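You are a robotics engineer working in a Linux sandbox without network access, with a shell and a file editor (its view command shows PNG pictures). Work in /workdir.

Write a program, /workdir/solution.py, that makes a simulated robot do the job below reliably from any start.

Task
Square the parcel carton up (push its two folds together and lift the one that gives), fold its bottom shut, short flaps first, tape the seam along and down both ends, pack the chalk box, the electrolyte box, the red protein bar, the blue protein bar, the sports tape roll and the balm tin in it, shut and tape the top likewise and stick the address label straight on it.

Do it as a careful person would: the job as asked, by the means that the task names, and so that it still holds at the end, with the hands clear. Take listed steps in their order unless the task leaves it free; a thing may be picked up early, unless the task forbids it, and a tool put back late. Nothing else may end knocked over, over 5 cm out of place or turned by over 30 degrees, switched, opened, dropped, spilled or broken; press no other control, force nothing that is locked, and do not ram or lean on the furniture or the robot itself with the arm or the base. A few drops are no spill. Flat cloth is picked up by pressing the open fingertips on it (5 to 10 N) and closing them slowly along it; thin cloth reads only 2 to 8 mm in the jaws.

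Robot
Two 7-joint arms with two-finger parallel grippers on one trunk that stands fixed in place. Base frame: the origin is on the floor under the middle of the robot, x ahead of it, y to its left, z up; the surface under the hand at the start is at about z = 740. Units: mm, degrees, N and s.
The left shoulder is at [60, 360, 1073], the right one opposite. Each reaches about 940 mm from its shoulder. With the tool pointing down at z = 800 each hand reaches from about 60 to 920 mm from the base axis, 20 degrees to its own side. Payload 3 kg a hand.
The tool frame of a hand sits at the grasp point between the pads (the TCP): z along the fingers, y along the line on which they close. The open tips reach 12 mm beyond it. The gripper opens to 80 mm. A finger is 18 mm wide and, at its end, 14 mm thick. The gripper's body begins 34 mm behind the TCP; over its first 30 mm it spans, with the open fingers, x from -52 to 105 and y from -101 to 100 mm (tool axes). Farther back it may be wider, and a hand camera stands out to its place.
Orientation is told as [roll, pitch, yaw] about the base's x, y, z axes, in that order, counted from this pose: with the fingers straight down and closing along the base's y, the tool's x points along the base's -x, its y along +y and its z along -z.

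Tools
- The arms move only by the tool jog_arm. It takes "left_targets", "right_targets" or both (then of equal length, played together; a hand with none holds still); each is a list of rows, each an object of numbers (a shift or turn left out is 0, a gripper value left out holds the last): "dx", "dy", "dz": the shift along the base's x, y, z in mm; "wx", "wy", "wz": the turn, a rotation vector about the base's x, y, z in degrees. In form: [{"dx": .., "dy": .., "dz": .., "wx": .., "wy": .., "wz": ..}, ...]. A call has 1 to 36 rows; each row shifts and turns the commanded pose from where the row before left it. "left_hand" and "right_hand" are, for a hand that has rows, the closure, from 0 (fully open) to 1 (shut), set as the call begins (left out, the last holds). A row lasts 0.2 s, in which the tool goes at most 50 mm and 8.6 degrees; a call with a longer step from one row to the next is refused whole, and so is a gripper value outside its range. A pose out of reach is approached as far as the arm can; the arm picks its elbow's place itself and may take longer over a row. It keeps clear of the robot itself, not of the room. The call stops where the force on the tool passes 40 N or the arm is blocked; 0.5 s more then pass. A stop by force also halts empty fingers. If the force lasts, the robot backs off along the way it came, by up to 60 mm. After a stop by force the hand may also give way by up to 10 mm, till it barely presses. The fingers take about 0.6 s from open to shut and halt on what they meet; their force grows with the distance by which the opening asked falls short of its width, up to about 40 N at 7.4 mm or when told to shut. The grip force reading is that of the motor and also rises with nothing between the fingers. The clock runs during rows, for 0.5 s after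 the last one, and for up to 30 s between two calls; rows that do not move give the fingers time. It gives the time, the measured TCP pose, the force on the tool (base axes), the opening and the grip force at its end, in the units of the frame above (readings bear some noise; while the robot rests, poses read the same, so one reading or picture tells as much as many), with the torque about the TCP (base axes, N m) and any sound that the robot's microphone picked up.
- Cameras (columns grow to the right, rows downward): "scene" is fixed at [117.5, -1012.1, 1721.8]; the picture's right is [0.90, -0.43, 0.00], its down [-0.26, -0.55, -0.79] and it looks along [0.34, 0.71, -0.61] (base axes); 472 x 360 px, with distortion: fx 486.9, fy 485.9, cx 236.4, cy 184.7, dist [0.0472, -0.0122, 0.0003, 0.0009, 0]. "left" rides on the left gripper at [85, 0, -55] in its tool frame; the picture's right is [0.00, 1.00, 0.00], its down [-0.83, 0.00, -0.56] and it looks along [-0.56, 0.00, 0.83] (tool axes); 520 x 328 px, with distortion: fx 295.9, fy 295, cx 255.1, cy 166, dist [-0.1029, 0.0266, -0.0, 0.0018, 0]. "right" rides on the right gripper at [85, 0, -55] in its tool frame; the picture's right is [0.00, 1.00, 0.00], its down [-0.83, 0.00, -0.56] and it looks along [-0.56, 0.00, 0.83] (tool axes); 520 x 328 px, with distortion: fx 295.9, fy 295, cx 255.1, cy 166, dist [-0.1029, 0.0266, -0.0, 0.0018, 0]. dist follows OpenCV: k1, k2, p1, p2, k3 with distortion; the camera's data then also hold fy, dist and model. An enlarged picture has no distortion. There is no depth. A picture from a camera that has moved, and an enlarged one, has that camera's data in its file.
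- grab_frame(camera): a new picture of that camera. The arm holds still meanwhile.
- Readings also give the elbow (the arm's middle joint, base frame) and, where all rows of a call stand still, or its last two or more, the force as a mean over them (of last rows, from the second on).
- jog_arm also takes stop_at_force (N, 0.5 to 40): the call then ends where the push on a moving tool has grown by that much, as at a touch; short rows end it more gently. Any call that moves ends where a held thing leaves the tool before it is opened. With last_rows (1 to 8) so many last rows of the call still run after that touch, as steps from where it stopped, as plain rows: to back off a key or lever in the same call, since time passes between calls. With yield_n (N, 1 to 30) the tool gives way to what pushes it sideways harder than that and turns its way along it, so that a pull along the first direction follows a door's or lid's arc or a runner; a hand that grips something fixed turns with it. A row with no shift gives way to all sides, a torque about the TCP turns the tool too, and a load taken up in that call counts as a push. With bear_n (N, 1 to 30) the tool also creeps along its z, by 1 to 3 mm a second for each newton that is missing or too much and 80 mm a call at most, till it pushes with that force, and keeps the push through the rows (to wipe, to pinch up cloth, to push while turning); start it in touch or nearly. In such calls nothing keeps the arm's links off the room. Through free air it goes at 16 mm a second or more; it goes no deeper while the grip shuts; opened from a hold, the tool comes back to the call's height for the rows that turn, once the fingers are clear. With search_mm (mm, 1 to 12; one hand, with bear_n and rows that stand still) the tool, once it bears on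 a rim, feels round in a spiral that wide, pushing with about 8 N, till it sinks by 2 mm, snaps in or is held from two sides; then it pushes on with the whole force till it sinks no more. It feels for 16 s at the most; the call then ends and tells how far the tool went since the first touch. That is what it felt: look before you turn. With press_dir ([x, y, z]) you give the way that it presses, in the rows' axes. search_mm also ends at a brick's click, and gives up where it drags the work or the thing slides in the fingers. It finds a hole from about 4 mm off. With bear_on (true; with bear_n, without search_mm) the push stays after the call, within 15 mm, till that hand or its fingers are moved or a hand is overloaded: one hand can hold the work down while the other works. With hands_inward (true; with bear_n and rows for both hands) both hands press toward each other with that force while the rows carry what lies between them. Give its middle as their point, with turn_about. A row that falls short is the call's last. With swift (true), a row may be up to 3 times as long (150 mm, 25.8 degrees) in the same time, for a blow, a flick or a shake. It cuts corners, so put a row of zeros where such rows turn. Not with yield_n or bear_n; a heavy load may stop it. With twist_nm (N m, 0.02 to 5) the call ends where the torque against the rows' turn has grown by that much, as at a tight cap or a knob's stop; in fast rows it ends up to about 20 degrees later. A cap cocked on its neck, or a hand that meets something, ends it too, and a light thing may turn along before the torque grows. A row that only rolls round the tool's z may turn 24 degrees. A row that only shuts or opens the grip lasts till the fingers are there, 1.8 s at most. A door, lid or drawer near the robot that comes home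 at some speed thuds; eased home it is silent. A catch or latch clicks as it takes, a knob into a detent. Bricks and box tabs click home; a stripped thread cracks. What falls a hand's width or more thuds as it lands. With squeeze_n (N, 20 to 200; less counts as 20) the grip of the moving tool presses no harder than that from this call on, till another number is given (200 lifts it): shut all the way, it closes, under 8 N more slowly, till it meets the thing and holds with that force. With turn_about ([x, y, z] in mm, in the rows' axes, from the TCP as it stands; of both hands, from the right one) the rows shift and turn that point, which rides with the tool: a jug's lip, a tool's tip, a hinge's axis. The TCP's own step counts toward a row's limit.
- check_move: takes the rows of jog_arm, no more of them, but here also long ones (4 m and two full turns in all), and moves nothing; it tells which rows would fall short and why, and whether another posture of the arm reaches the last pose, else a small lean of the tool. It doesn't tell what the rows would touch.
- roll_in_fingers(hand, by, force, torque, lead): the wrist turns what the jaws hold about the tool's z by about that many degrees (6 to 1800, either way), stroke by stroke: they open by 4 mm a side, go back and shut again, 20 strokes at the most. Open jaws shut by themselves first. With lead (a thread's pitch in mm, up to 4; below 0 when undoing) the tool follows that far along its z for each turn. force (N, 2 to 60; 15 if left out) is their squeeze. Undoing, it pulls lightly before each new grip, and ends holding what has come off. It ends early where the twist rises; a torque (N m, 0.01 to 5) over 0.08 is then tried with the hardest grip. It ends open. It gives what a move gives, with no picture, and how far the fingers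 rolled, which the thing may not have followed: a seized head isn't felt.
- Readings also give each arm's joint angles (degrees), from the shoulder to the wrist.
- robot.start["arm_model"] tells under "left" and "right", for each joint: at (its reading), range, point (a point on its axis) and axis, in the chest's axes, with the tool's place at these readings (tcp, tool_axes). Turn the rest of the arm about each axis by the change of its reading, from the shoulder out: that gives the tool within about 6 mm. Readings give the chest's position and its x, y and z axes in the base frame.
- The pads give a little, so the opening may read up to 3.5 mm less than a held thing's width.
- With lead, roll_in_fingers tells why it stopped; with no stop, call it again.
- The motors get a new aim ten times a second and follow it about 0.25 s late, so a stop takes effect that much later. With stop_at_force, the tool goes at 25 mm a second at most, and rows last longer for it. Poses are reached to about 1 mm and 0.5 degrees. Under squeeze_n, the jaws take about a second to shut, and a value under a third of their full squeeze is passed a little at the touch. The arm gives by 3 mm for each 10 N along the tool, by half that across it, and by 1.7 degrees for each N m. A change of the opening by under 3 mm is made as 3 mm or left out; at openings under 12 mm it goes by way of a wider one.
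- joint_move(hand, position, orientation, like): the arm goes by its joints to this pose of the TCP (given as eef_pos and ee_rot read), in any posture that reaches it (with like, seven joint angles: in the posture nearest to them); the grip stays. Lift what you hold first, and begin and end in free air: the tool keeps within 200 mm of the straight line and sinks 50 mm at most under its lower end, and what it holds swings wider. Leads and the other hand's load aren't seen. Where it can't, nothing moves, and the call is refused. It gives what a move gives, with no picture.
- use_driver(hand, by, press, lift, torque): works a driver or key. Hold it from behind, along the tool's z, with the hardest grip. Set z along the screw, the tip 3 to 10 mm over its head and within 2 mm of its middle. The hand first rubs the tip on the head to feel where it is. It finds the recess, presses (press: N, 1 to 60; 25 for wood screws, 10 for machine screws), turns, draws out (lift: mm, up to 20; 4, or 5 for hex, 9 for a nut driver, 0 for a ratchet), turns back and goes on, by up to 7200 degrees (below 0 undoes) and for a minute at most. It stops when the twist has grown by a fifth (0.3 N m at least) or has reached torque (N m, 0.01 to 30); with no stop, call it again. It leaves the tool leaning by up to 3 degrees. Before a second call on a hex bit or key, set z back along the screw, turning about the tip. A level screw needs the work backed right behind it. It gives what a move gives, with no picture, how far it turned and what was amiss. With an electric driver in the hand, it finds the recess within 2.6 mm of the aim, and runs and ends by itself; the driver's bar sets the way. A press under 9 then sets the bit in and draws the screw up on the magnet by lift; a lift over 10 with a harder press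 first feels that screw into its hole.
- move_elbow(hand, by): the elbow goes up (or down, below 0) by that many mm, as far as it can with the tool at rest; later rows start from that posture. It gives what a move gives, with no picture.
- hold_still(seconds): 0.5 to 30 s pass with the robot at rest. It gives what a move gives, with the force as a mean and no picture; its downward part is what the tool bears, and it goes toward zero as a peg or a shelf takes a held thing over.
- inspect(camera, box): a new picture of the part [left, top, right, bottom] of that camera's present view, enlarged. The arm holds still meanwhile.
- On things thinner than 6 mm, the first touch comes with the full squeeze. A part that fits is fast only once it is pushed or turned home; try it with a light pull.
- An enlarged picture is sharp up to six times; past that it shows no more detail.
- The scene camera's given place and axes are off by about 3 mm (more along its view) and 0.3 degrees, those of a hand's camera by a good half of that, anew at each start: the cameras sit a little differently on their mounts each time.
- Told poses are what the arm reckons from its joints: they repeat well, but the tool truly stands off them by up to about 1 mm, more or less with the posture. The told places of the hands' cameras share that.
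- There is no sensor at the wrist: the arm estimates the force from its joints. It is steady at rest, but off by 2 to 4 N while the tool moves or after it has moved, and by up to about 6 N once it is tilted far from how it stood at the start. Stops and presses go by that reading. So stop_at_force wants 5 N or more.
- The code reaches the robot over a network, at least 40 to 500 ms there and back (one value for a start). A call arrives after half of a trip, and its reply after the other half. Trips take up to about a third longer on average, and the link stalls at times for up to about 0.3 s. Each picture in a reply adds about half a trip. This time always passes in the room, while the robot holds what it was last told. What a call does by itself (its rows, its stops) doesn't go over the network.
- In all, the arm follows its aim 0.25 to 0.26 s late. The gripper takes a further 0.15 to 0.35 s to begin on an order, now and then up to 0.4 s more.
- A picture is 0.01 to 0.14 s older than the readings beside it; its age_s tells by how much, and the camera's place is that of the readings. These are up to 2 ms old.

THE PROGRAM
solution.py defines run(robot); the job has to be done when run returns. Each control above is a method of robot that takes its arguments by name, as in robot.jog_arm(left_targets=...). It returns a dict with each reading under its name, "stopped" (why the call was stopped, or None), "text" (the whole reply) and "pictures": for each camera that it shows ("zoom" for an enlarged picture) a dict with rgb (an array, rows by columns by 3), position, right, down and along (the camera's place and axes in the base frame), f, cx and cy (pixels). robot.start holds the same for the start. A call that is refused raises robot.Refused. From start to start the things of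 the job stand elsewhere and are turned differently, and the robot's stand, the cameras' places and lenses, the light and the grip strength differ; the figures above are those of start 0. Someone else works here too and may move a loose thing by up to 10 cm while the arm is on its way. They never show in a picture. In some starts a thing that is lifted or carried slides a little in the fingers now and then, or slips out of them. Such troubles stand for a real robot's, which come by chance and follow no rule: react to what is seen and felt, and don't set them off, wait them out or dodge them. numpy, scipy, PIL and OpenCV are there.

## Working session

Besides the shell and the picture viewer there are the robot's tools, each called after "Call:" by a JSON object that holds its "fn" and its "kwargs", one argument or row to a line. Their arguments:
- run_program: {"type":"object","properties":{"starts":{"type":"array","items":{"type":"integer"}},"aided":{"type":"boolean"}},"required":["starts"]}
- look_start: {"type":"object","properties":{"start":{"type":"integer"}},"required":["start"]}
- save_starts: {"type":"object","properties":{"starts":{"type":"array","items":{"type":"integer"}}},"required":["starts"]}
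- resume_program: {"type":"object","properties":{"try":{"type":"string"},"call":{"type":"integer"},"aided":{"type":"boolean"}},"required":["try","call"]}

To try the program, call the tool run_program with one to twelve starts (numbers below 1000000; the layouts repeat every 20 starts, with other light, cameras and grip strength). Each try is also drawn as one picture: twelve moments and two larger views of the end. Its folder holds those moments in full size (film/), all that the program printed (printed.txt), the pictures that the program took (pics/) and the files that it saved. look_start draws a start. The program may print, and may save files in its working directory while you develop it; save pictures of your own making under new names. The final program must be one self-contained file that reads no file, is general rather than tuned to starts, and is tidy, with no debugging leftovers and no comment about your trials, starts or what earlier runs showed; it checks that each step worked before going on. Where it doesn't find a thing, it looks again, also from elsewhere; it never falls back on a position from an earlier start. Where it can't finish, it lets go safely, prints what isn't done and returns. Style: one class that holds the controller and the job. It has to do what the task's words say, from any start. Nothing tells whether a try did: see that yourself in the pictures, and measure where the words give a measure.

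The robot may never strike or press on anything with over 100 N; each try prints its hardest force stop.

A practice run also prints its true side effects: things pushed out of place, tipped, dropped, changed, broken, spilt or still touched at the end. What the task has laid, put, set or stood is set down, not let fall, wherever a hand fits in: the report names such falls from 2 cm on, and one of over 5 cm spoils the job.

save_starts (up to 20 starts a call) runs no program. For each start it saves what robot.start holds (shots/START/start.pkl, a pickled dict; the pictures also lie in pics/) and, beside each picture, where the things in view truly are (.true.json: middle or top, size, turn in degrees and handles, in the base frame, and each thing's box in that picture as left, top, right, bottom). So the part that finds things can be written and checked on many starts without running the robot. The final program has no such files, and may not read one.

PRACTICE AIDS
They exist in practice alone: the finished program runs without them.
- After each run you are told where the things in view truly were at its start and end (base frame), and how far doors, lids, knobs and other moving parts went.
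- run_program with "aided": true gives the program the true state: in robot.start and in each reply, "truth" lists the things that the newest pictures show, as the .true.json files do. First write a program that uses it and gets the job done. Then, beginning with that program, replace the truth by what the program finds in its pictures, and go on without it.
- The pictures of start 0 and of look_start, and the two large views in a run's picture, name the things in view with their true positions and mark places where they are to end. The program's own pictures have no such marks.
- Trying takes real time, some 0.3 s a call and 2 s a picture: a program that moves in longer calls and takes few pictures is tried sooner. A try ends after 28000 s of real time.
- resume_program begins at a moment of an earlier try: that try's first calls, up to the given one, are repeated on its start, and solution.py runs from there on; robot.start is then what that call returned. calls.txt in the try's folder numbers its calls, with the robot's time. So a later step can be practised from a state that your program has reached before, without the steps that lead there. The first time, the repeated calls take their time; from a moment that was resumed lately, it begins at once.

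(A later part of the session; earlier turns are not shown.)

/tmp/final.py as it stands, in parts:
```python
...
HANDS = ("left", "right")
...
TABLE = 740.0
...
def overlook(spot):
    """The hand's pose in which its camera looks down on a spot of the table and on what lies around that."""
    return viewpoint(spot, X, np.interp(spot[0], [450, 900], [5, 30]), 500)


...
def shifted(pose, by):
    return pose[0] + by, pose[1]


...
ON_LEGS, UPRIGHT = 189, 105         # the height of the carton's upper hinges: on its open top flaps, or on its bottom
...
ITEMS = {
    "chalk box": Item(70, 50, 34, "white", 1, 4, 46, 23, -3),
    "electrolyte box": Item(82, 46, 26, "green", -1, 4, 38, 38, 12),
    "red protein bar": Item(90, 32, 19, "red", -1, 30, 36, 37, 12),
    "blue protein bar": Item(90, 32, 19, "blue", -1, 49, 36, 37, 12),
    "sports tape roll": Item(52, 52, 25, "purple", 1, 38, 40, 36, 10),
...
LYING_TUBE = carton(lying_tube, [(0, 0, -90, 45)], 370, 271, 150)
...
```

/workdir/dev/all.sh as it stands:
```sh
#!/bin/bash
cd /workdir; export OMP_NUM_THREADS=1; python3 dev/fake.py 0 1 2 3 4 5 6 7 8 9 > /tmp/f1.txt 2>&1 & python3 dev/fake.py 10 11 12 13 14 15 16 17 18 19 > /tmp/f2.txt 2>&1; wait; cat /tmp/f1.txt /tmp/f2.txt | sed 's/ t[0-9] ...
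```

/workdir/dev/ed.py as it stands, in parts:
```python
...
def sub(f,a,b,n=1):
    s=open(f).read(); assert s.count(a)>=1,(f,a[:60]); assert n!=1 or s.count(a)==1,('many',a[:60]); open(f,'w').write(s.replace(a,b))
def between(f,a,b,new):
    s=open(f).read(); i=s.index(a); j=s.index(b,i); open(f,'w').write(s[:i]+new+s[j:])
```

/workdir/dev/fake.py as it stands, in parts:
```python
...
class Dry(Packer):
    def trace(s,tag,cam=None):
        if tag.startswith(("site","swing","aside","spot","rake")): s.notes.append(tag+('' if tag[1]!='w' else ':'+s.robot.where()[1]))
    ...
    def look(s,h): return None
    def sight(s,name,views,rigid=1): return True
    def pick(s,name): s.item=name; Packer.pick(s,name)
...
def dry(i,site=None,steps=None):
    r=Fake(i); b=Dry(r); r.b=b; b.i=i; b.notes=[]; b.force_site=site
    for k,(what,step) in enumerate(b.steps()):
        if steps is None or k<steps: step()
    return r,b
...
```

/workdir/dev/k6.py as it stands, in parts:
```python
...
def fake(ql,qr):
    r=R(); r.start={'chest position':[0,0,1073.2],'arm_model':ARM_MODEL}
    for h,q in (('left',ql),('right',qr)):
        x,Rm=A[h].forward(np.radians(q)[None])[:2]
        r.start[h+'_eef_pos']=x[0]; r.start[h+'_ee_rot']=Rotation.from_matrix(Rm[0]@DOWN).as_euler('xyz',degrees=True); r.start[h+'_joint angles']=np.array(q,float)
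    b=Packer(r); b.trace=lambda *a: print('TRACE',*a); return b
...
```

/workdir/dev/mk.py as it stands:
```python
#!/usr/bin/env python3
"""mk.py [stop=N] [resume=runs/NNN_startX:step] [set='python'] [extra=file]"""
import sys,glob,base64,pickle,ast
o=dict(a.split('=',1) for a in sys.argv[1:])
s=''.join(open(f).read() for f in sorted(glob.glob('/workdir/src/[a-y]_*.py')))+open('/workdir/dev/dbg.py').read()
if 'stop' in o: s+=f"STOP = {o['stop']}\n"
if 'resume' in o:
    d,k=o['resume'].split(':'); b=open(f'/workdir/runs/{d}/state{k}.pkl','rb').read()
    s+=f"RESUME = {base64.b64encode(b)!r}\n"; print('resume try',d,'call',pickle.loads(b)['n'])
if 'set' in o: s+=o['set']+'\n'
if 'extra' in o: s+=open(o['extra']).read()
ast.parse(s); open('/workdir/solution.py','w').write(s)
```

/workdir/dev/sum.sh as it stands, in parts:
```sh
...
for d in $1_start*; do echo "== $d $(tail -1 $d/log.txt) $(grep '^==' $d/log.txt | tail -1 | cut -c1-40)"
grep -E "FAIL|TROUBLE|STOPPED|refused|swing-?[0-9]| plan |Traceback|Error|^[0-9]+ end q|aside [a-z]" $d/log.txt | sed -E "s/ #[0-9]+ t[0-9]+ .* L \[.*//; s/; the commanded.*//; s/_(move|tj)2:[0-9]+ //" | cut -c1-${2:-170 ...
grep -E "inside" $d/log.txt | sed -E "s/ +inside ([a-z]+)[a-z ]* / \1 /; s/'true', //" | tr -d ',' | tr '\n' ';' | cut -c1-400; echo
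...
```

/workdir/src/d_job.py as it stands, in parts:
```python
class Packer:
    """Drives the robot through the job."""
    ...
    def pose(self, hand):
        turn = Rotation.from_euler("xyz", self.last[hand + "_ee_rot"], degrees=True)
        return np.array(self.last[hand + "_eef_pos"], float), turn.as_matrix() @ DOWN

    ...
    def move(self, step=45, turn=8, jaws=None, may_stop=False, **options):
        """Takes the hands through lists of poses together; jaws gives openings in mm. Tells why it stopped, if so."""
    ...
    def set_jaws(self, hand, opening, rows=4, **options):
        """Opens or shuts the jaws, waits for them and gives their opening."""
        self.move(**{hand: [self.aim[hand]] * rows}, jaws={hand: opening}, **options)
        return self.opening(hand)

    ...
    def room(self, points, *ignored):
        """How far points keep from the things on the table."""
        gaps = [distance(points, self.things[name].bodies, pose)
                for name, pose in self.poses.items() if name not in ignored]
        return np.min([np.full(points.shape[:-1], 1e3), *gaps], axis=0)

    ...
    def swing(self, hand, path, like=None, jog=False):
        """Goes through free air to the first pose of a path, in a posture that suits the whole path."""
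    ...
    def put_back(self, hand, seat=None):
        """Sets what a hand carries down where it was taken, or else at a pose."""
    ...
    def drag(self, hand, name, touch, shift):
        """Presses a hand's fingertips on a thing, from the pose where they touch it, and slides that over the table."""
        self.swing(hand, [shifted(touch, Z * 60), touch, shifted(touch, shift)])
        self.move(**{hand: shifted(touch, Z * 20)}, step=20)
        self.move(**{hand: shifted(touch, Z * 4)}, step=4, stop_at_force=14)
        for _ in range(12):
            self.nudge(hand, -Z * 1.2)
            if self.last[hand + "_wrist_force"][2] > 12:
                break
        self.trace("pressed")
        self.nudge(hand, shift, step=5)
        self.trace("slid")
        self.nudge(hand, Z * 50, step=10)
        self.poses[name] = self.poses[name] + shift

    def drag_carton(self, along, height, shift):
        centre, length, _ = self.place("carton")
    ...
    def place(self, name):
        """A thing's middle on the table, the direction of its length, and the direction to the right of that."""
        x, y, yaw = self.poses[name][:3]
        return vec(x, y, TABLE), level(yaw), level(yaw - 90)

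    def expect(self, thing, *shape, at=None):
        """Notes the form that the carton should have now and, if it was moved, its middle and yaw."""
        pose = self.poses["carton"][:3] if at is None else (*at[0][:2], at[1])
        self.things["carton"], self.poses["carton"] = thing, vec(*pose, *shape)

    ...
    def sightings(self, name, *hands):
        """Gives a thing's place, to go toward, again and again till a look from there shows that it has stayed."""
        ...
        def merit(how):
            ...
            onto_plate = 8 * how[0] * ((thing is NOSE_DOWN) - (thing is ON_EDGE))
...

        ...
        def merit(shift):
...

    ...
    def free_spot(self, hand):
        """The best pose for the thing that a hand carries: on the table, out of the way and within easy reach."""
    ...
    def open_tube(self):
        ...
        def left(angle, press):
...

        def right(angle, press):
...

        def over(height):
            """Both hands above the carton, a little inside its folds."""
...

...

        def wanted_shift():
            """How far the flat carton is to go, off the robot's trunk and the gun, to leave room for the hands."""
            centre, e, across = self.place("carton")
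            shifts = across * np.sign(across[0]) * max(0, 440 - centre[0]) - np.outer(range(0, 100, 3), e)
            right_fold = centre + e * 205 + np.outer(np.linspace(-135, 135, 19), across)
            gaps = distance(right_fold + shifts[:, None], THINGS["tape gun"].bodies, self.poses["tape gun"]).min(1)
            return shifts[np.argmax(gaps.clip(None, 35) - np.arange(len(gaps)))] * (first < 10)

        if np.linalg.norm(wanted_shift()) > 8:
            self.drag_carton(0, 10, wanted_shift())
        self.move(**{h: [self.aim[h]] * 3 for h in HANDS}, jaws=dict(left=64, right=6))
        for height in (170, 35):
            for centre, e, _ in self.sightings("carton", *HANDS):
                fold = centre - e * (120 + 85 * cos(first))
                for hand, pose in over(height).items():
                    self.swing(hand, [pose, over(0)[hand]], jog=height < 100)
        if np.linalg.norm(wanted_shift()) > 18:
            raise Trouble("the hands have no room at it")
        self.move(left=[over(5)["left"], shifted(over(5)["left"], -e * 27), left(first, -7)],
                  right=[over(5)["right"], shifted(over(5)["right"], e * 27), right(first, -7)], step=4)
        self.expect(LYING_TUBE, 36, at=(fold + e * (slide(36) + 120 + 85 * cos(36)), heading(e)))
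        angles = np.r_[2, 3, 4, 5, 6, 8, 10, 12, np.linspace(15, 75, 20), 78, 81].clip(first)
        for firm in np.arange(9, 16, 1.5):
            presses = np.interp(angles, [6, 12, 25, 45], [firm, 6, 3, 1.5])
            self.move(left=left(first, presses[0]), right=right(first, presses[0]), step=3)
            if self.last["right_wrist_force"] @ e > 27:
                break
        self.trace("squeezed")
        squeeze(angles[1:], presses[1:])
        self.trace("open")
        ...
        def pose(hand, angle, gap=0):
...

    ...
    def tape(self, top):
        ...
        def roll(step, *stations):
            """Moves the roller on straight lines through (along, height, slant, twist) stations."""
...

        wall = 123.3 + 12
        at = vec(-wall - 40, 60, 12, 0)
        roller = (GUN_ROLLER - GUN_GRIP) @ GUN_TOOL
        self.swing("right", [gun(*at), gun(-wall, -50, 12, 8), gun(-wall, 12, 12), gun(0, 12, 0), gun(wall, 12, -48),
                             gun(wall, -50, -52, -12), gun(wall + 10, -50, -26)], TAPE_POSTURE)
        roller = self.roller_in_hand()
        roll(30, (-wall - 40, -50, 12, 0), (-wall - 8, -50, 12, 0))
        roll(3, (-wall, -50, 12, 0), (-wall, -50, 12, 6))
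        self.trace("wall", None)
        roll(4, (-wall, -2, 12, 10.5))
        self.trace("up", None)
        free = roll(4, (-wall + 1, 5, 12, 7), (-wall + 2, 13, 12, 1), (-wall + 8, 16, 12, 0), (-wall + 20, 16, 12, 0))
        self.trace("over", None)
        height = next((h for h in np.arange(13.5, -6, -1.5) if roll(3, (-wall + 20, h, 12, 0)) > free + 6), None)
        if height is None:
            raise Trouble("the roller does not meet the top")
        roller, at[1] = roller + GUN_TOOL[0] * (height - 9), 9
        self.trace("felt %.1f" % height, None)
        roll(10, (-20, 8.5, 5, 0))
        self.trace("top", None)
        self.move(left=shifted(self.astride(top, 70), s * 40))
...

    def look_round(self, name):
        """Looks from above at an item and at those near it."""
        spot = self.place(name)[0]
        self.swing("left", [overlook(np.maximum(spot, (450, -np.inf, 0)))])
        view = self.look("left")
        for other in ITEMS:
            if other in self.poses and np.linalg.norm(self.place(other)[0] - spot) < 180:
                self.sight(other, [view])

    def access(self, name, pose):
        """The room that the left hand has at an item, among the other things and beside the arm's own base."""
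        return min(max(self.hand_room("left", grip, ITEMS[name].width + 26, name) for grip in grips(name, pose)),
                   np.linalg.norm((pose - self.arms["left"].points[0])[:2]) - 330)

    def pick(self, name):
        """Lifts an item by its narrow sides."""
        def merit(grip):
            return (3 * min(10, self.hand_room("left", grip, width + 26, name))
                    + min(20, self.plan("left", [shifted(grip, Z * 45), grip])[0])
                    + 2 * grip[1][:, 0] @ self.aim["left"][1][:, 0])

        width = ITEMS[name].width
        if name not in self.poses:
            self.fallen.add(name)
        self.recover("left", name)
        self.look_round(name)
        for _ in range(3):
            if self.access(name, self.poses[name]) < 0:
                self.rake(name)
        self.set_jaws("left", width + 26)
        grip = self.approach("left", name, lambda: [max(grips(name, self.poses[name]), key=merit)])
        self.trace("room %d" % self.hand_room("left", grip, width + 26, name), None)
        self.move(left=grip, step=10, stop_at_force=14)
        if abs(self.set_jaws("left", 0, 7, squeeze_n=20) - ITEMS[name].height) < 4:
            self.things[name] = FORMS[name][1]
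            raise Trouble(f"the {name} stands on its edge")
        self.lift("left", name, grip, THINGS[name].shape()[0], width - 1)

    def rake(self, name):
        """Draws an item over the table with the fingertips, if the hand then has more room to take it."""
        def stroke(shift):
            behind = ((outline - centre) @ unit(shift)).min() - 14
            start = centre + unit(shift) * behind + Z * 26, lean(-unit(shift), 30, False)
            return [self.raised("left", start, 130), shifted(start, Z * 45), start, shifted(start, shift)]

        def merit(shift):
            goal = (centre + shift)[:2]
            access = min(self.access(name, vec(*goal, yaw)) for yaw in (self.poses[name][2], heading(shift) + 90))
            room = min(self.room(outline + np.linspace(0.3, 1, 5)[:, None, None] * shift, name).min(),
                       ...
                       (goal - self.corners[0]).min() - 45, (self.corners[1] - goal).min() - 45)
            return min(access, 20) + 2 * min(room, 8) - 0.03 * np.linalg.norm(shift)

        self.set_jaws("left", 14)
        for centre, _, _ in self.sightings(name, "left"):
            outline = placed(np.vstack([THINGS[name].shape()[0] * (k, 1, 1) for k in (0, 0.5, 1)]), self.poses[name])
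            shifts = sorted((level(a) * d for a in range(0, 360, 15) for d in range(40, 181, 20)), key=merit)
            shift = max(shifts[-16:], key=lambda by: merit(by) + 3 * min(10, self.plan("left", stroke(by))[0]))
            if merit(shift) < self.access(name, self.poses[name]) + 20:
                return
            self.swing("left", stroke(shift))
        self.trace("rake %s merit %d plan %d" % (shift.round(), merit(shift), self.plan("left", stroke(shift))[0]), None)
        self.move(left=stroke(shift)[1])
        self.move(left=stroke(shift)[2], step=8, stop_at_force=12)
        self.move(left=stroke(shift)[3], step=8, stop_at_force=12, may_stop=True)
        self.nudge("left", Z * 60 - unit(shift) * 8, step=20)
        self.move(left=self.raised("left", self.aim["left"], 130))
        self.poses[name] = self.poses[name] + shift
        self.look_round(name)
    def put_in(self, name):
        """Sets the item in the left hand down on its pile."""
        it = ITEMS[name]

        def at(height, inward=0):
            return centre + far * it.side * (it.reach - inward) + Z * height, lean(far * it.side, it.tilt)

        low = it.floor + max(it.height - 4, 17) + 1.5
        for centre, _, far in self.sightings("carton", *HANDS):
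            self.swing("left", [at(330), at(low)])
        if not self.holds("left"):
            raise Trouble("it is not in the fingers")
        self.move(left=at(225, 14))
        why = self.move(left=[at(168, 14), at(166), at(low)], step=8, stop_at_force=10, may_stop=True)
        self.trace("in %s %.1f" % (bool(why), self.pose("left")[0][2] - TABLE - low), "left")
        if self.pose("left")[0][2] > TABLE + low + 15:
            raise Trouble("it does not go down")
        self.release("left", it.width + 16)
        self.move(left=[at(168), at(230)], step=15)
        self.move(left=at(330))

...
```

View /tmp/m.png

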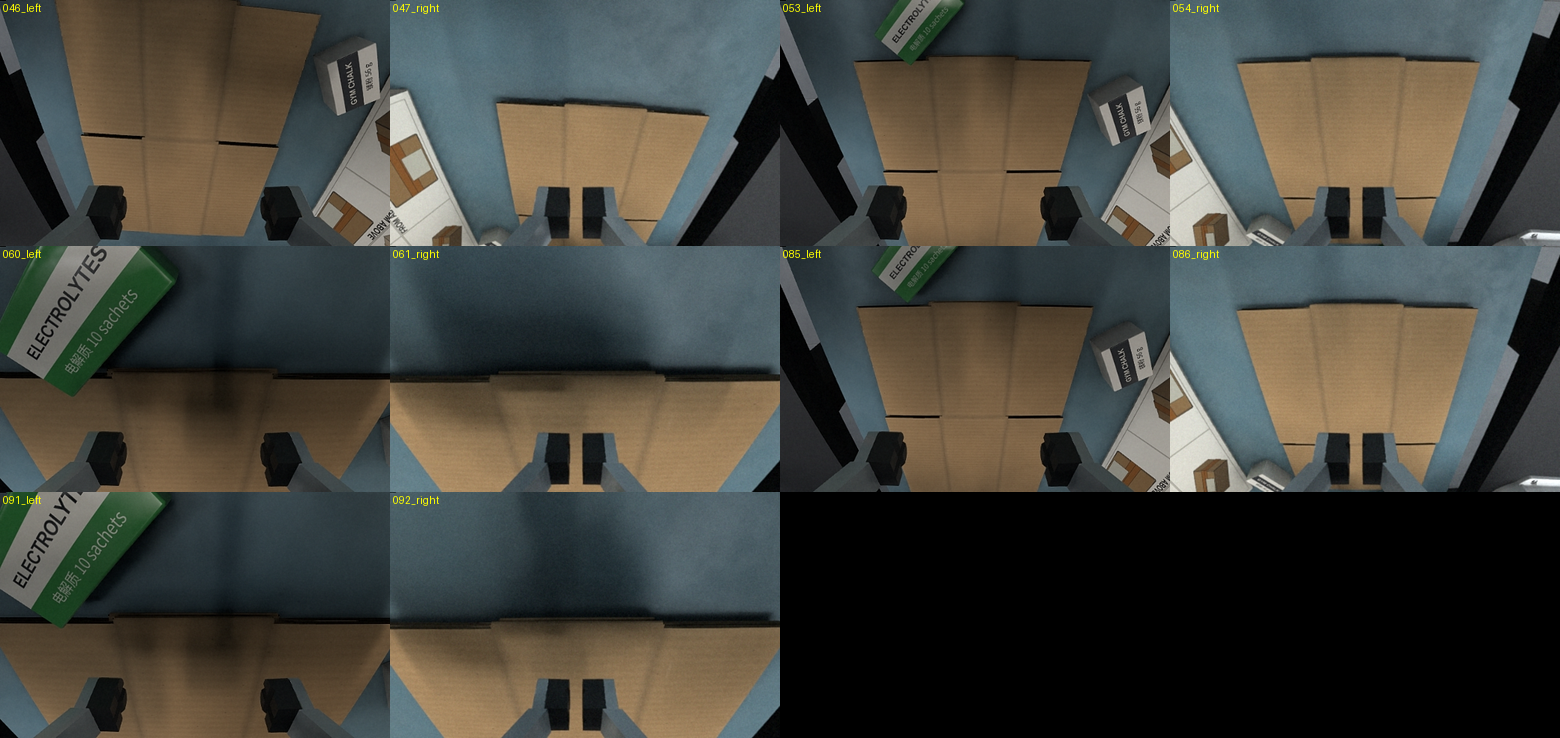

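```bash
cd /workdir && grep -h "TROUBLE" runs/08[5-7]_*/log.txt runs/09[0-2]_start1??/log.txt | sed -E 's/:[0-9]+//g; s/; the commanded.*//; s/_move2 move//; s/_tj2 turn_joints//' | cut -c1-190 | sort | uniq -c | sort -rn | head -60
```

```text
      6 TROUBLE seal Trouble('the strip is not whole')
      6 TROUBLE pack put_in swing _tj2 Trouble('stopped (left hand): the held thing left the tool
      5 TROUBLE pack pick lift _move2 Trouble('stopped in row 5 (left hand): the held thing left the tool
      5 TROUBLE pack pick _move2 Trouble('stopped in row 5 (left hand): the arm was blocked (forearm on something outside)
      3 TROUBLE take_label _move2 Trouble('stopped in row 4 (right hand): the held thing left the tool
      3 TROUBLE square_up stand_up swing  _tj2 turn_joints _tj2 turn_joints _tj2 Trouble('it found no way there; nothing moved')
      3 TROUBLE seal tape swing _tj2 Trouble('stopped (right hand): the held thing left the tool
      3 TROUBLE seal recover flip_gun approach swing _move2 Trouble('right hand out of reach, approached as far as the arm can: row 1 (row 1: the arm is stretched; short by 22.0 mm and 1.0 degrees)'
      3 TROUBLE pack pick rake _move2 Trouble('stopped in row 4 (left hand): the arm was blocked (forearm on something outside)
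      3 TROUBLE pack pick _move2 Trouble("stopped in row 4 (left hand): the force on the tool changed by as much as was asked
      3 TROUBLE pack pick _move2 Trouble("stopped in row 3 (left hand): the force on the tool changed by as much as was asked
      3 TROUBLE pack pick Trouble('the red protein bar does not come to lie the right way')
      2 TROUBLE take_label _move2 Trouble("right hand out of reach, approached as far as the arm can: row 2 (row 2: the arm would meet the robot's body; short by 4.0 mm and 0.0 degrees)")
      2 TROUBLE seal take_gun approach _move2 Trouble("stopped in row 2 (right hand): the force on the tool changed by as much as was asked
      2 TROUBLE pack pick approach Trouble('the red protein bar does not stay in one place')
      2 TROUBLE pack pick _move2 Trouble("stopped in row 5 (left hand): the force on the tool changed by as much as was asked
      2 TROUBLE pack pick Trouble('the red protein bar is not in the fingers')
      1 TROUBLE turn_over tip_over _move2 Trouble('stopped in row 6 (right hand): the force on the tool passed its limit at 40 N (the readings are from after the stop)
      1 TROUBLE take_label set_jaws _move2 Trouble('stopped in row 1 (right hand): the force on the tool passed its limit at 40 N (the readings are from after the stop)
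      1 TROUBLE take_label _move2 Trouble("right hand out of reach, approached as far as the arm can: row 3 (row 3: the arm would meet the robot's body; short by 15.0 mm and 0.0 degrees)")
      1 TROUBLE take_label _move2 Trouble("right hand out of reach, approached as far as the arm can: row 2 (row 2: the arm would meet the robot's body; short by 5.0 mm and 0.0 degrees)")
      1 TROUBLE square_up stand_up _move2 Trouble("left hand out of reach, approached as far as the arm can: row 3 (row 3: the arm would meet the robot's body; short by 9.0 mm and 0.0 degrees)")
      1 TROUBLE seal tape roll _move2 Trouble('stopped in row 4 (right hand): the held thing left the tool
      1 TROUBLE seal tape roll _move2 Trouble('right hand out of reach, approached as far as the arm can: row 9 (row 9: joint 6 at its end (1 is at the shoulder); short by 13.0 mm and 2.0 degrees)')
      1 TROUBLE seal tape roll _move2 Trouble('right hand out of reach, approached as far as the arm can: row 9 (row 9: joint 3, 6 at its end (1 is at the shoulder); short by 18.0 mm and 3.0 degrees
      1 TROUBLE seal tape roll _move2 Trouble('right hand out of reach, approached as far as the arm can: row 9 (row 9: joint 3, 6 at its end (1 is at the shoulder); short by 14.0 mm and 2.0 degrees
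      1 TROUBLE seal tape roll _move2 Trouble('right hand out of reach, approached as far as the arm can: row 3 (row 3: the arm would meet the other arm; short by 5.0 mm and 1.0 degrees)')
      1 TROUBLE seal tape roll _move2 Trouble('right hand out of reach, approached as far as the arm can: row 10 (row 10: the arm would meet the other arm; short by 4.0 mm and 0.0 degrees)')
      1 TROUBLE seal take_gun lift _move2 Trouble('stopped in row 7 (right hand): the held thing left the tool
      1 TROUBLE seal take_gun lift _move2 Trouble('stopped in row 6 (right hand): the held thing left the tool
      1 TROUBLE seal take_gun _move2 Trouble("stopped in row 5 (right hand): the force on the tool changed by as much as was asked
      1 TROUBLE seal put_gun_away park swing _tj2 Trouble('stopped (right hand): the held thing left the tool
      1 TROUBLE pack pick swing _move2 Trouble('stopped in row 12 (left hand): the force on the tool passed its limit at 55 N (the readings are from after the stop)
      1 TROUBLE pack pick rake swing  _tj2 turn_joints _tj2 turn_joints _tj2 Trouble('it found no way there; nothing moved')
      1 TROUBLE pack pick rake _move2 Trouble('stopped in row 3 (left hand): the arm was blocked (forearm on something outside)
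      1 TROUBLE pack pick lift _move2 Trouble('stopped in row 6 (left hand): the held thing left the tool
      1 TROUBLE pack pick lift _move2 Trouble('stopped in row 3 (left hand): the held thing left the tool
      1 TROUBLE pack Trouble('it does not go down')
      1 TROUBLE open_up open_tube _move2 Trouble('stopped in row 7 (right hand): the force on the tool passed its limit at 40 N (the readings are from after the stop)
      1 TROUBLE open_up Trouble('the hands have no room at it')
      1 TROUBLE make_room put_back _move2 Trouble('stopped in row 3 (left hand): the held thing left the tool
      1 TROUBLE make_room pick rake _move2 Trouble("stopped in row 6 (left hand): the force on the tool changed by as much as was asked
      1 TROUBLE make_room pick lift _move2 Trouble('stopped in row 5 (left hand): the held thing left the tool
      1 TROUBLE Trouble('it stays on the feeder')
```

```bash
cd /workdir && python3 - <<'E'
exec(open('/workdir/dev/ed.py').read())
# 1. hemmed-in items
between(D,'    def look_round(self, name):','    def access(self, name, pose):','''    def near(self, name):
        """An item and those around it, the nearest first."""
        gaps = {other: np.linalg.norm(self.place(other)[0] - self.place(name)[0]) for other in self.poses}
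        return [other for other in sorted(gaps, key=gaps.get) if other in ITEMS and gaps[other] < 180]

    def look_round(self, name):
        self.swing("left", [overlook(np.maximum(self.place(name)[0], (450, -np.inf, 0)))])
        view = self.look("left")
        for other in self.near(name):
            self.sight(other, [view])

''')
sub(D,'''        self.look_round(name)
        for _ in range(3):
            if self.access(name, self.poses[name]) < 0:
                self.rake(name)
        self.set_jaws("left", width + 26)
''','''        self.free_item(name)
        self.set_jaws("left", width + 26)
''')
sub(D,'''    def rake(self, name):
        """Draws an item over the table with the fingertips, if the hand then has more room to take it."""
''','''    def free_item(self, name):
        """Gives the hand room at an item: rakes it into the open or, if it is hemmed in, moves a neighbour away."""
        for _ in range(5):
            self.look_round(name)
            free = [other for other in self.near(name) if self.access(other, self.poses[other]) >= 0]
            if name in free:
                return
            if not self.rake(name, 26 if free else self.access(name, self.poses[name]) + 20):
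                if not free:
                    return
                self.pick(free[0])
                self.put_back("left", self.free_spot("left"))

    def rake(self, name, least):
        """Draws an item over the table with the fingertips, if a stroke has at least this merit; tells if it did."""
''')
sub(D,'''            if merit(shift) < self.access(name, self.poses[name]) + 20:
                return
''','''            if merit(shift) < least:
                return False
''')
sub(D,'''        self.poses[name] = self.poses[name] + shift
        self.look_round(name)
''','''        self.poses[name] = self.poses[name] + shift
        return True
''')
# 2. listen for the tape
sub(D,'''        roll(3, (-wall, -50, 12, 0), (-wall, -50, 12, 6))
        self.trace("wall", None)
        roll(4, (-wall, -2, 12, 10.5))
''','''        for twist in (6, 8, 10, 12):
            roll(3, (-wall, -50, 12, at[3]), (-wall, -50, 12, twist))
            self.trace("wall", None)
            if "heard: rip" in self.last["text"]:       # the tape has taken
                break
        roll(4, (-wall, -2, 12, twist + 4.5))
''')
sub(D,'''        free = roll(4, (-wall + 1, 5, 12, 7), (-wall + 2, 13, 12, 1), (-wall + 8, 16, 12, 0), (-wall + 20, 16, 12, 0))
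''','''        free = roll(4, (-wall + 1, 5, 12, twist + 1), (-wall + 2, 13, 12, twist - 5), (-wall + 8, 16, 12, 0),
                    (-wall + 20, 16, 12, 0))
''')
# 3. room at both folds
between(D,'        def wanted_shift():','        if np.linalg.norm(wanted_shift()) > 8:','''        def wanted_shift():
            """How far the flat carton is to go, off the robot's trunk and other things, to leave room at its folds."""
            centre, e, across = self.place("carton")
            along = np.arange(-99, 100, 3)
            shifts = across * np.sign(across[0]) * max(0, 440 - centre[0]) + np.outer(along, e)
            folds = centre + [e * end + across * half * k for end, half in ((205, 135), (-205, 27))
                              for k in np.linspace(-1, 1, 19)]
            gaps = self.room(folds + shifts[:, None], "carton", "leaflet").min(1)
            return shifts[np.argmax(gaps.clip(None, 35) - abs(along) / 3)] * (first < 10)

''')
sub(D,'''                  right=[over(5)["right"], shifted(over(5)["right"], e * 27), right(first, -7)], step=4)
''','''                  right=[over(5)["right"], shifted(over(5)["right"], e * 27), right(first, -7)],
                  step=4, stop_at_force=20)
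''')
# 4. a pile may be higher than planned
sub(D,'''        if self.pose("left")[0][2] > TABLE + low + 15:
''','''        if self.pose("left")[0][2] > TABLE + min(low + 40, UPRIGHT - 10):
''')
E
cat dev/ed.py; grep -rh "heard" runs/0[4-6]*/printed.txt runs/0[4-6]*/log.txt | grep -o "heard.*" | sort | uniq -c | sort -rn | head; cat dev/fake.py
```

```text
A,B,C,D=['/workdir/src/'+n for n in('a_head.py','b_arm.py','c_see.py','d_job.py')]
def sub(f,a,b,n=1):
    s=open(f).read(); assert s.count(a)>=1,(f,a[:60]); assert n!=1 or s.count(a)==1,('many',a[:60]); open(f,'w').write(s.replace(a,b))
def between(f,a,b,new):
    s=open(f).read(); i=s.index(a); j=s.index(b,i); open(f,'w').write(s[:i]+new+s[j:])
      7 heard: rip'] []
      5 heard: rip
      2 heard: snap
      2 heard: rip, rip
      2 heard: rip'] [602.0, -20.0, 921.0]
      1 heard: snap'] [603.0, -26.0, 921.0]
      1 heard: rip, rip, rip
"""kinematic dry run: fake.py layouts... ; prints per step the least joint room and the least hand clearance"""
import sys,glob,pickle,inspect,time,collections; sys.path.insert(0,'/workdir/dev')
for f in sorted(glob.glob('/workdir/src/[a-y]_*.py')): exec(compile(open(f).read(),f,'exec'))
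import lays
found=pickle.load(open('/workdir/dev/found.pkl','rb'))
BARE=pickle.load(open('/workdir/dev/bare.pkl','rb'))
class Fake:
    class Refused(Exception): pass
    def __init__(s,i):
        s.start=pickle.load(open(f'/workdir/shots/{i}/start.pkl','rb')); s.t=0; s.calls=0; s.ones=0
        ch=np.array(s.start['chest position'],float); s.arms={h:read_arm(s.start['arm_model'][h],ch) for h in HANDS}
        s.q={h:np.radians(s.start[h+'_joint angles']) for h in HANDS}; s.o=dict(left=80,right=80); s.low={}
        s.P={h:tuple(v[0] for v in forward(s.arms[h],s.q[h][None])[:2]) for h in HANDS}; s.start.update(s.rep())
    def rep(s):
        r=dict(clock=s.t,stopped=None,text=' rip'); s.calls+=1
        for h in HANDS:
            r[h+'_eef_pos']=s.P[h][0]; r[h+'_ee_rot']=Rotation.from_matrix(s.P[h][1]@DOWN).as_euler('xyz',degrees=True); r[h+'_opening']=s.o[h]; r[h+'_joint angles']=np.degrees(s.q[h]); r[h+'_wrist_force']=Z*2.5*s.ones
        return r
    def where(s):
        fr=[f.function for f in inspect.stack(0)]
        return [f for f in fr if f in vars(Packer) and f not in('move','nudge','set_jaws','swing','turn_joints','run','sightings','attempt','lift','approach','grasp')]+['-']
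    def note(s,key,v):
        s.low[key]=min(s.low.get(key,1e9),v)
    def check(s,h,w):
        b=s.b; o=HANDS[h=='left']; tcp,R=s.P[h]; pts=tcp+b.outline(h)@R.T
        if w in('open_tube',): pts=pts[:-18]
        for n,p in b.poses.items():
            if n!='carton': s.note((w,h[0],n),distance(pts,b.things[n].bodies,p).min())
        sk=skeleton(s.arms[h],s.q[h][None])[0]
        for n,p in b.poses.items(): s.note((w,h[0],n.split()[0]+'/arm'),distance(sk[10:26],b.things[n].bodies,p).min()-60)
        if h in b.loads and b.loads[h].name=='tape gun': s.note((w,h[0],'load/arm'),cKDTree(skeleton(s.arms[o],s.q[o][None])[0]).query(pts[-len(b.loads[h].points):])[0].min()-55)
        s.note((w,h[0],'table/arm'),sk[10:26,2].min()-TABLE-55)
    def jog_arm(s,**k):
        W=s.where(); w=W[0]
        for h in HANDS:
            if h+'_hand' in k:
                o=80*(1-k[h+'_hand'])
                if o==0: o={'stand_up':3.3,'true_up':3.3,'fold_long':3.3,'take_gun':22,'take_label':.2}.get(w,0)
                if o==0 and w=='pick': o=ITEMS[s.b.item].width-1
                s.o[h]=o
        n=len(k.get('left_targets') or k['right_targets']); assert 1<=n<=36; s.ones=s.ones+1 if n<=2 else 0
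        for j in range(n):
            for h in HANDS:
                if h+'_targets' not in k: continue
                r=k[h+'_targets'][j]; d=vec(r['dx'],r['dy'],r['dz']); t=vec(r['wx'],r['wy'],r['wz']); assert np.linalg.norm(d)<=50 and np.linalg.norm(t)<=8.6,(w,d,t)
                if not (d.any() or abs(t).max()>1e-6): continue
                s.P[h]=s.P[h][0]+d,Rotation.from_rotvec(t,degrees=True).as_matrix()@s.P[h][1]
                o=HANDS[h=='left']; oth=skeleton(s.arms[o],s.q[o][None])[0]; q,room=solve(s.arms[h],s.P[h],s.q[h][None],4,lambda l:np.full(len(l),1e3)); s.q[h]=q[0]
                s.note((w,h[0],'JOINT'),room[0]); s.note((w,h[0],'ARMS'),(np.linalg.norm(skeleton(s.arms[h],q)[0,10:,None]-oth,axis=2).min()-120)/2); s.check(h,w)
        s.t+=n*.2+.8; return s.rep()
    def joint_move(s,hand,position,orientation,like):
        w=s.where()[0]; q0=s.q[hand]
        for q in np.linspace(q0,np.radians(like),12):
            s.q[hand]=q; s.P[hand]=tuple(v[0] for v in forward(s.arms[hand],q[None])[:2]); s.check(hand,w+'~')
        s.t+=1+np.degrees(abs(q-q0).max())/40; return s.rep()
    def hold_still(s,seconds): s.t+=seconds; return s.rep()
class Dry(Packer):
    def trace(s,tag,cam=None):
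        if tag.startswith(("site","swing","aside","spot","rake")): s.notes.append(tag+('' if tag[1]!='w' else ':'+s.robot.where()[1]))
    def planned(s,h,room,path): pass
    def look(s,h): return None
    def sight(s,name,views,rigid=1): return True
    def pick(s,name): s.item=name; Packer.pick(s,name)
    def inside(s,*a): pass
    def roller_in_hand(s): return (GUN_ROLLER - GUN_GRIP) @ GUN_TOOL
    def trouble(s): raise
    def lies_inside(s,name):
        Packer.lies_inside(s,name); return True
    def watch(s):
        if s.things['carton'] is STANDING_TUBE and s.poses['carton'][3]>80: s.poses['carton'][3]=88
        return Packer.watch(s)
    def survey(s):
        F=found[s.i]; T=lays.truth(s.i)
        s.poses={'carton':vec(*F['flat']),'tape gun':vec(*F['gun']),'label':vec(*F['label']),'leaflet':vec(*F['leaflet']),**{n:vec(*T[n]['centre'][:2],T[n]['yaw']) for n in ITEMS}}
        for spots in SURVEY: s.move(**{h: viewpoint(vec(*spot, TABLE), X, np.interp(spot[0], [450, 900], [5, 25]), 560) for h, spot in zip(HANDS, spots)})
        s.corners=np.percentile(BARE[s.i][:,:2],[1,99],axis=0); s.corners[0,0]+=70*(s.i==14); s.poses['right bench']=vec(0,s.corners[0,1]-30,0); s.poses['left bench']=vec(0,s.corners[1,1]+100,180); s.choose_site()
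        if s.force_site is not None: s.site=vec(*s.force_site,TABLE)
Packer.trace=Packer.planned=None
fit=lambda v,t,g,r=0:(1,np.array(g,float)); share=lambda *a:.1; taped=lambda *a:[1]; patches=lambda *a:[]; carried=lambda *a:None
def dry(i,site=None,steps=None):
    r=Fake(i); b=Dry(r); r.b=b; b.i=i; b.notes=[]; b.force_site=site
    for k,(what,step) in enumerate(b.steps()):
        if steps is None or k<steps: step()
    return r,b
if __name__=='__main__':
    for i in map(int,sys.argv[1:]):
        t0=time.time(); r,b=dry(i)
        bad=[f'{w}.{h}.{n.split()[0] if "/" not in n else n}={v:.0f}' for (w,h,n),v in r.low.items() if v<(9 if n=='JOINT' else 2 if n=='ARMS' else 0) and not (w=='open_tube' and n=='tape gun' and v>-4) and not (w in('pick',) and n in ITEMS) and not (w=='take_gun' and n=='tape gun') and not (w=='take_label' and n=='label') and not (w=='fold_long' and n=='ARMS' and v>-6)]
        print(i,*b.notes,'t%.0f calls %d cpu%.0f'%(r.t,r.calls,time.time()-t0),'\n    ',*bad,flush=True)
```

```bash
cd /workdir && sed -i "s/text=' rip'/text='heard: rip'/; s/\"spot\",\"rake\"/\"spot\",\"rake\",\"slid\"/" dev/fake.py && dev/all.sh 2>&1 | sed -E 's/ (open_tube|put_in)\.l\.carton\/arm=-?[0-9]+//g; s/ tape\.r\.[A-Z]+=-?[0-9]+//g; s/site \[[^]]*\] room [0-9]+ reach [0-9]+//'
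```

```text
0  spot 53 30 aside tape gun [ 480. -380. -77.] spot 59 30 aside chalk box [480. 500. -91.] spot 56 30 slid
1  spot 63 30 aside chalk box [620. 380. -9.] spot 50 30 aside blue protein bar [560. 220. 24.] slid
2  slid pick.l.JOINT=4
3  spot 55 30 aside red protein bar [ 600. 300. -101.] slid
4  spot 40 30 aside tape gun [ 600. -320. -28.] slid spot 41 30
5  slid
6  spot 45 30 aside tape gun [ 700. -340. 2.] slid spot 45 30 rake [104. -60. 0.] merit 32 plan 3 put_back.r.JOINT=5 fold_short.l.JOINT=9 rake.l.JOINT=3 rake.l.red=-8
7  spot 52 30 aside tape gun [ 700. -400. 29.] spot 54 30 rake [116. -31. 0.] merit 32 plan 1 slid pick.l.JOINT=5 rake.l.JOINT=1 rake.l.red=-8
8  slid
Traceback (most recent call last): File "/workdir/dev/fake.py", line 87, in <module>
 File "/workdir/dev/fake.py", line 83, in dry if steps is None or k<steps: step()
 ~~~~^^ File "/workdir/src/d_job.py", line 1024, in pack
 File "/workdir/dev/fake.py", line 63, in pick def pick(s,name): s.item=name; Packer.pick(s,name)
 ~~~~~~~~~~~^^^^^^^^ File "/workdir/src/d_job.py", line 1074, in pick
 File "/workdir/src/d_job.py", line 232, in lift raise Trouble(f"the {name} is not in the fingers")
Trouble: the red protein bar is not in the fingers 10  spot 60 30 aside chalk box [640. 320. 159.] slid
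 11  spot 59 30 aside chalk box [ 640. 360. -161.] rake [-39. -10. 0.] merit 34 plan 39 spot 30 30 aside blue protein bar [480. 340. -64.]
 rake.l.blue=-8 stand_up.l.ARMS=-0 12  slid
 open_tube.l.blue=-10 pick.l.JOINT=6 13  spot 39 30 aside tape gun [ 740. -340. 2.] spot 61 30 aside electrolyte box [600. 260. 123.] slid spot 39 30 rake [100. 0. 0.] merit 33 plan 10
 fold_short.l.JOINT=9 rake.l.balm=-11 14  spot 21 30 aside tape gun [ 740. -220. 24.] spot 26 30 slid
 fold_short.l.JOINT=9 15  spot 52 30 aside red protein bar [580. 360. -88.] slid
 16  spot 40 30 aside tape gun [ 600. -320. -28.] slid spot 41 30 rake [ 39. -10. 0.] merit 34 plan 12 rake [60. 0. 0.] merit 34 plan 11
 rake.l.chalk=-20 rake.l.red=-8 pick.l.JOINT=5 17  spot 37 30 aside tape gun [ 500. -380. -54.] spot 55 30
 18  spot 60 30 aside tape gun [ 620. -380. 7.] spot 43 30 aside red protein bar [540. 420. 81.] spot 60 30 slid
 19  rake [80. 0. 0.] merit 33 plan 13
 rake.l.sports=-14 
```

```bash
cd /workdir && python3 - <<'E'
s=open('dev/fake.py').read()
s=s.replace("def pick(s,name): s.item=name; Packer.pick(s,name)","def pick(s,name): old=getattr(s,'item',None); s.item=name; Packer.pick(s,name); s.item=old")
open('dev/fake.py','w').write(s)
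E
OMP_NUM_THREADS=1 python3 dev/fake.py 9; cat > /tmp/g.py <<'E'
import sys; exec(open('/workdir/dev/fake.py').read().split("if __name__")[0])
for i in range(20):
    r,b=dry(i,steps=2); self=b
    centre, e, across = self.place("carton")
    along = np.arange(-99, 100, 3)
    shifts = across * np.sign(across[0]) * max(0, 440 - centre[0]) + np.outer(along, e)
    folds = centre + [e * end + across * half * k for end, half in ((205, 135), (-205, 27)) for k in np.linspace(-1, 1, 19)]
    g = self.room(folds + shifts[:, None], "carton", "leaflet"); k=np.argmax(g.min(1).clip(None, 35) - abs(along) / 3)
    print(i,'now R %.0f L %.0f'%(g[33,:19].min(),g[33,19:].min()),'shift',along[k],'R %.0f L %.0f'%(g[k,:19].min(),g[k,19:].min()))
E
OMP_NUM_THREADS=1 python3 /tmp/g.py
```

```text
9 site [480. -35.] room 14 reach 3 spot 45 30 aside tape gun [ 720. -280.    2.] spot 62 30 aside chalk box [640. 340. 108.] slid spot 45 30 spot 65 30 rake [104.  60.   0.] merit 32 plan 6 slid t1228 calls 575 cpu33 
     put_back.r.JOINT=6 pick.l.leaflet=-4 open_tube.l.carton/arm=-11 fold_short.l.JOINT=9 tape.r.JOINT=7 tape.r.ARMS=-1 put_in.l.carton/arm=-6 rake.l.JOINT=7 rake.l.red=-8
0 now R 35 L 71 shift 0 R 35 L 71
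1 now R 19 L 63 shift -18 R 37 L 45
2 now R 14 L 66 shift -21 R 35 L 45
3 now R 2 L 47 shift -30 R 32 L 32
4 now R 27 L 37 shift -9 R 35 L 34
5 now R 12 L 59 shift -24 R 36 L 46
6 now R 124 L 18 shift 18 R 106 L 35
7 now R 163 L 71 shift 0 R 163 L 71
8 now R 12 L 76 shift 12 R 17 L 83
9 now R 113 L 23 shift 12 R 101 L 35
10 now R 14 L 41 shift -12 R 26 L 29
11 now R 34 L 107 shift 0 R 34 L 107
12 now R -5 L 41 shift -24 R 19 L 22
13 now R 136 L 74 shift 0 R 136 L 74
14 now R 53 L 88 shift 0 R 53 L 88
15 now R 5 L 141 shift -30 R 35 L 125
16 now R 26 L 138 shift -9 R 35 L 134
17 now R 74 L 74 shift 0 R 74 L 74
18 now R 175 L 43 shift 0 R 175 L 43
19 now R 86 L 78 shift 0 R 86 L 78
```

```bash
cd /workdir && python3 - <<'E'
exec(open('/workdir/dev/ed.py').read())
old=open('old/src16a/d_job.py').read()
i=old.index('        def wanted_shift():'); j=old.index('        if np.linalg.norm(wanted_shift()) > 8:')
between(D,'        def wanted_shift():','        if np.linalg.norm(wanted_shift()) > 8:',old[i:j])
sub(D,'''            for centre, e, _ in self.sightings("carton", *HANDS):
                fold =''','''            for centre, e, across in self.sightings("carton", *HANDS):
                fold =''')
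between(D,'        self.move(left=[over(5)["left"], shifted(over(5)["left"], -e * 27)','        self.expect(LYING_TUBE, 36','''        sweep = [(0, 0), (0, 14), (42, 14), (42, -14), (27, -14), (27, 0)]      # eases off what lies at the left fold
        self.move(left=[shifted(over(5)["left"], across * aside - e * out) for out, aside in sweep],
                  right=[over(5)["right"], shifted(over(5)["right"], e * 27)], step=5)
        self.move(left=left(first, -7), right=right(first, -7), step=4, stop_at_force=20)
''')
E
OMP_NUM_THREADS=1 python3 dev/fake.py 12 && python3 dev/mk.py extra=dev/e_mix.py set='MAXT=8'
```

```text
12 site [580. -20.] room 90 reach 0 slid t1091 calls 492 cpu17 
     open_tube.l.red=-12 open_tube.l.blue=-16 open_tube.l.carton/arm=-16 pick.l.JOINT=6 put_in.l.carton/arm=-11
```

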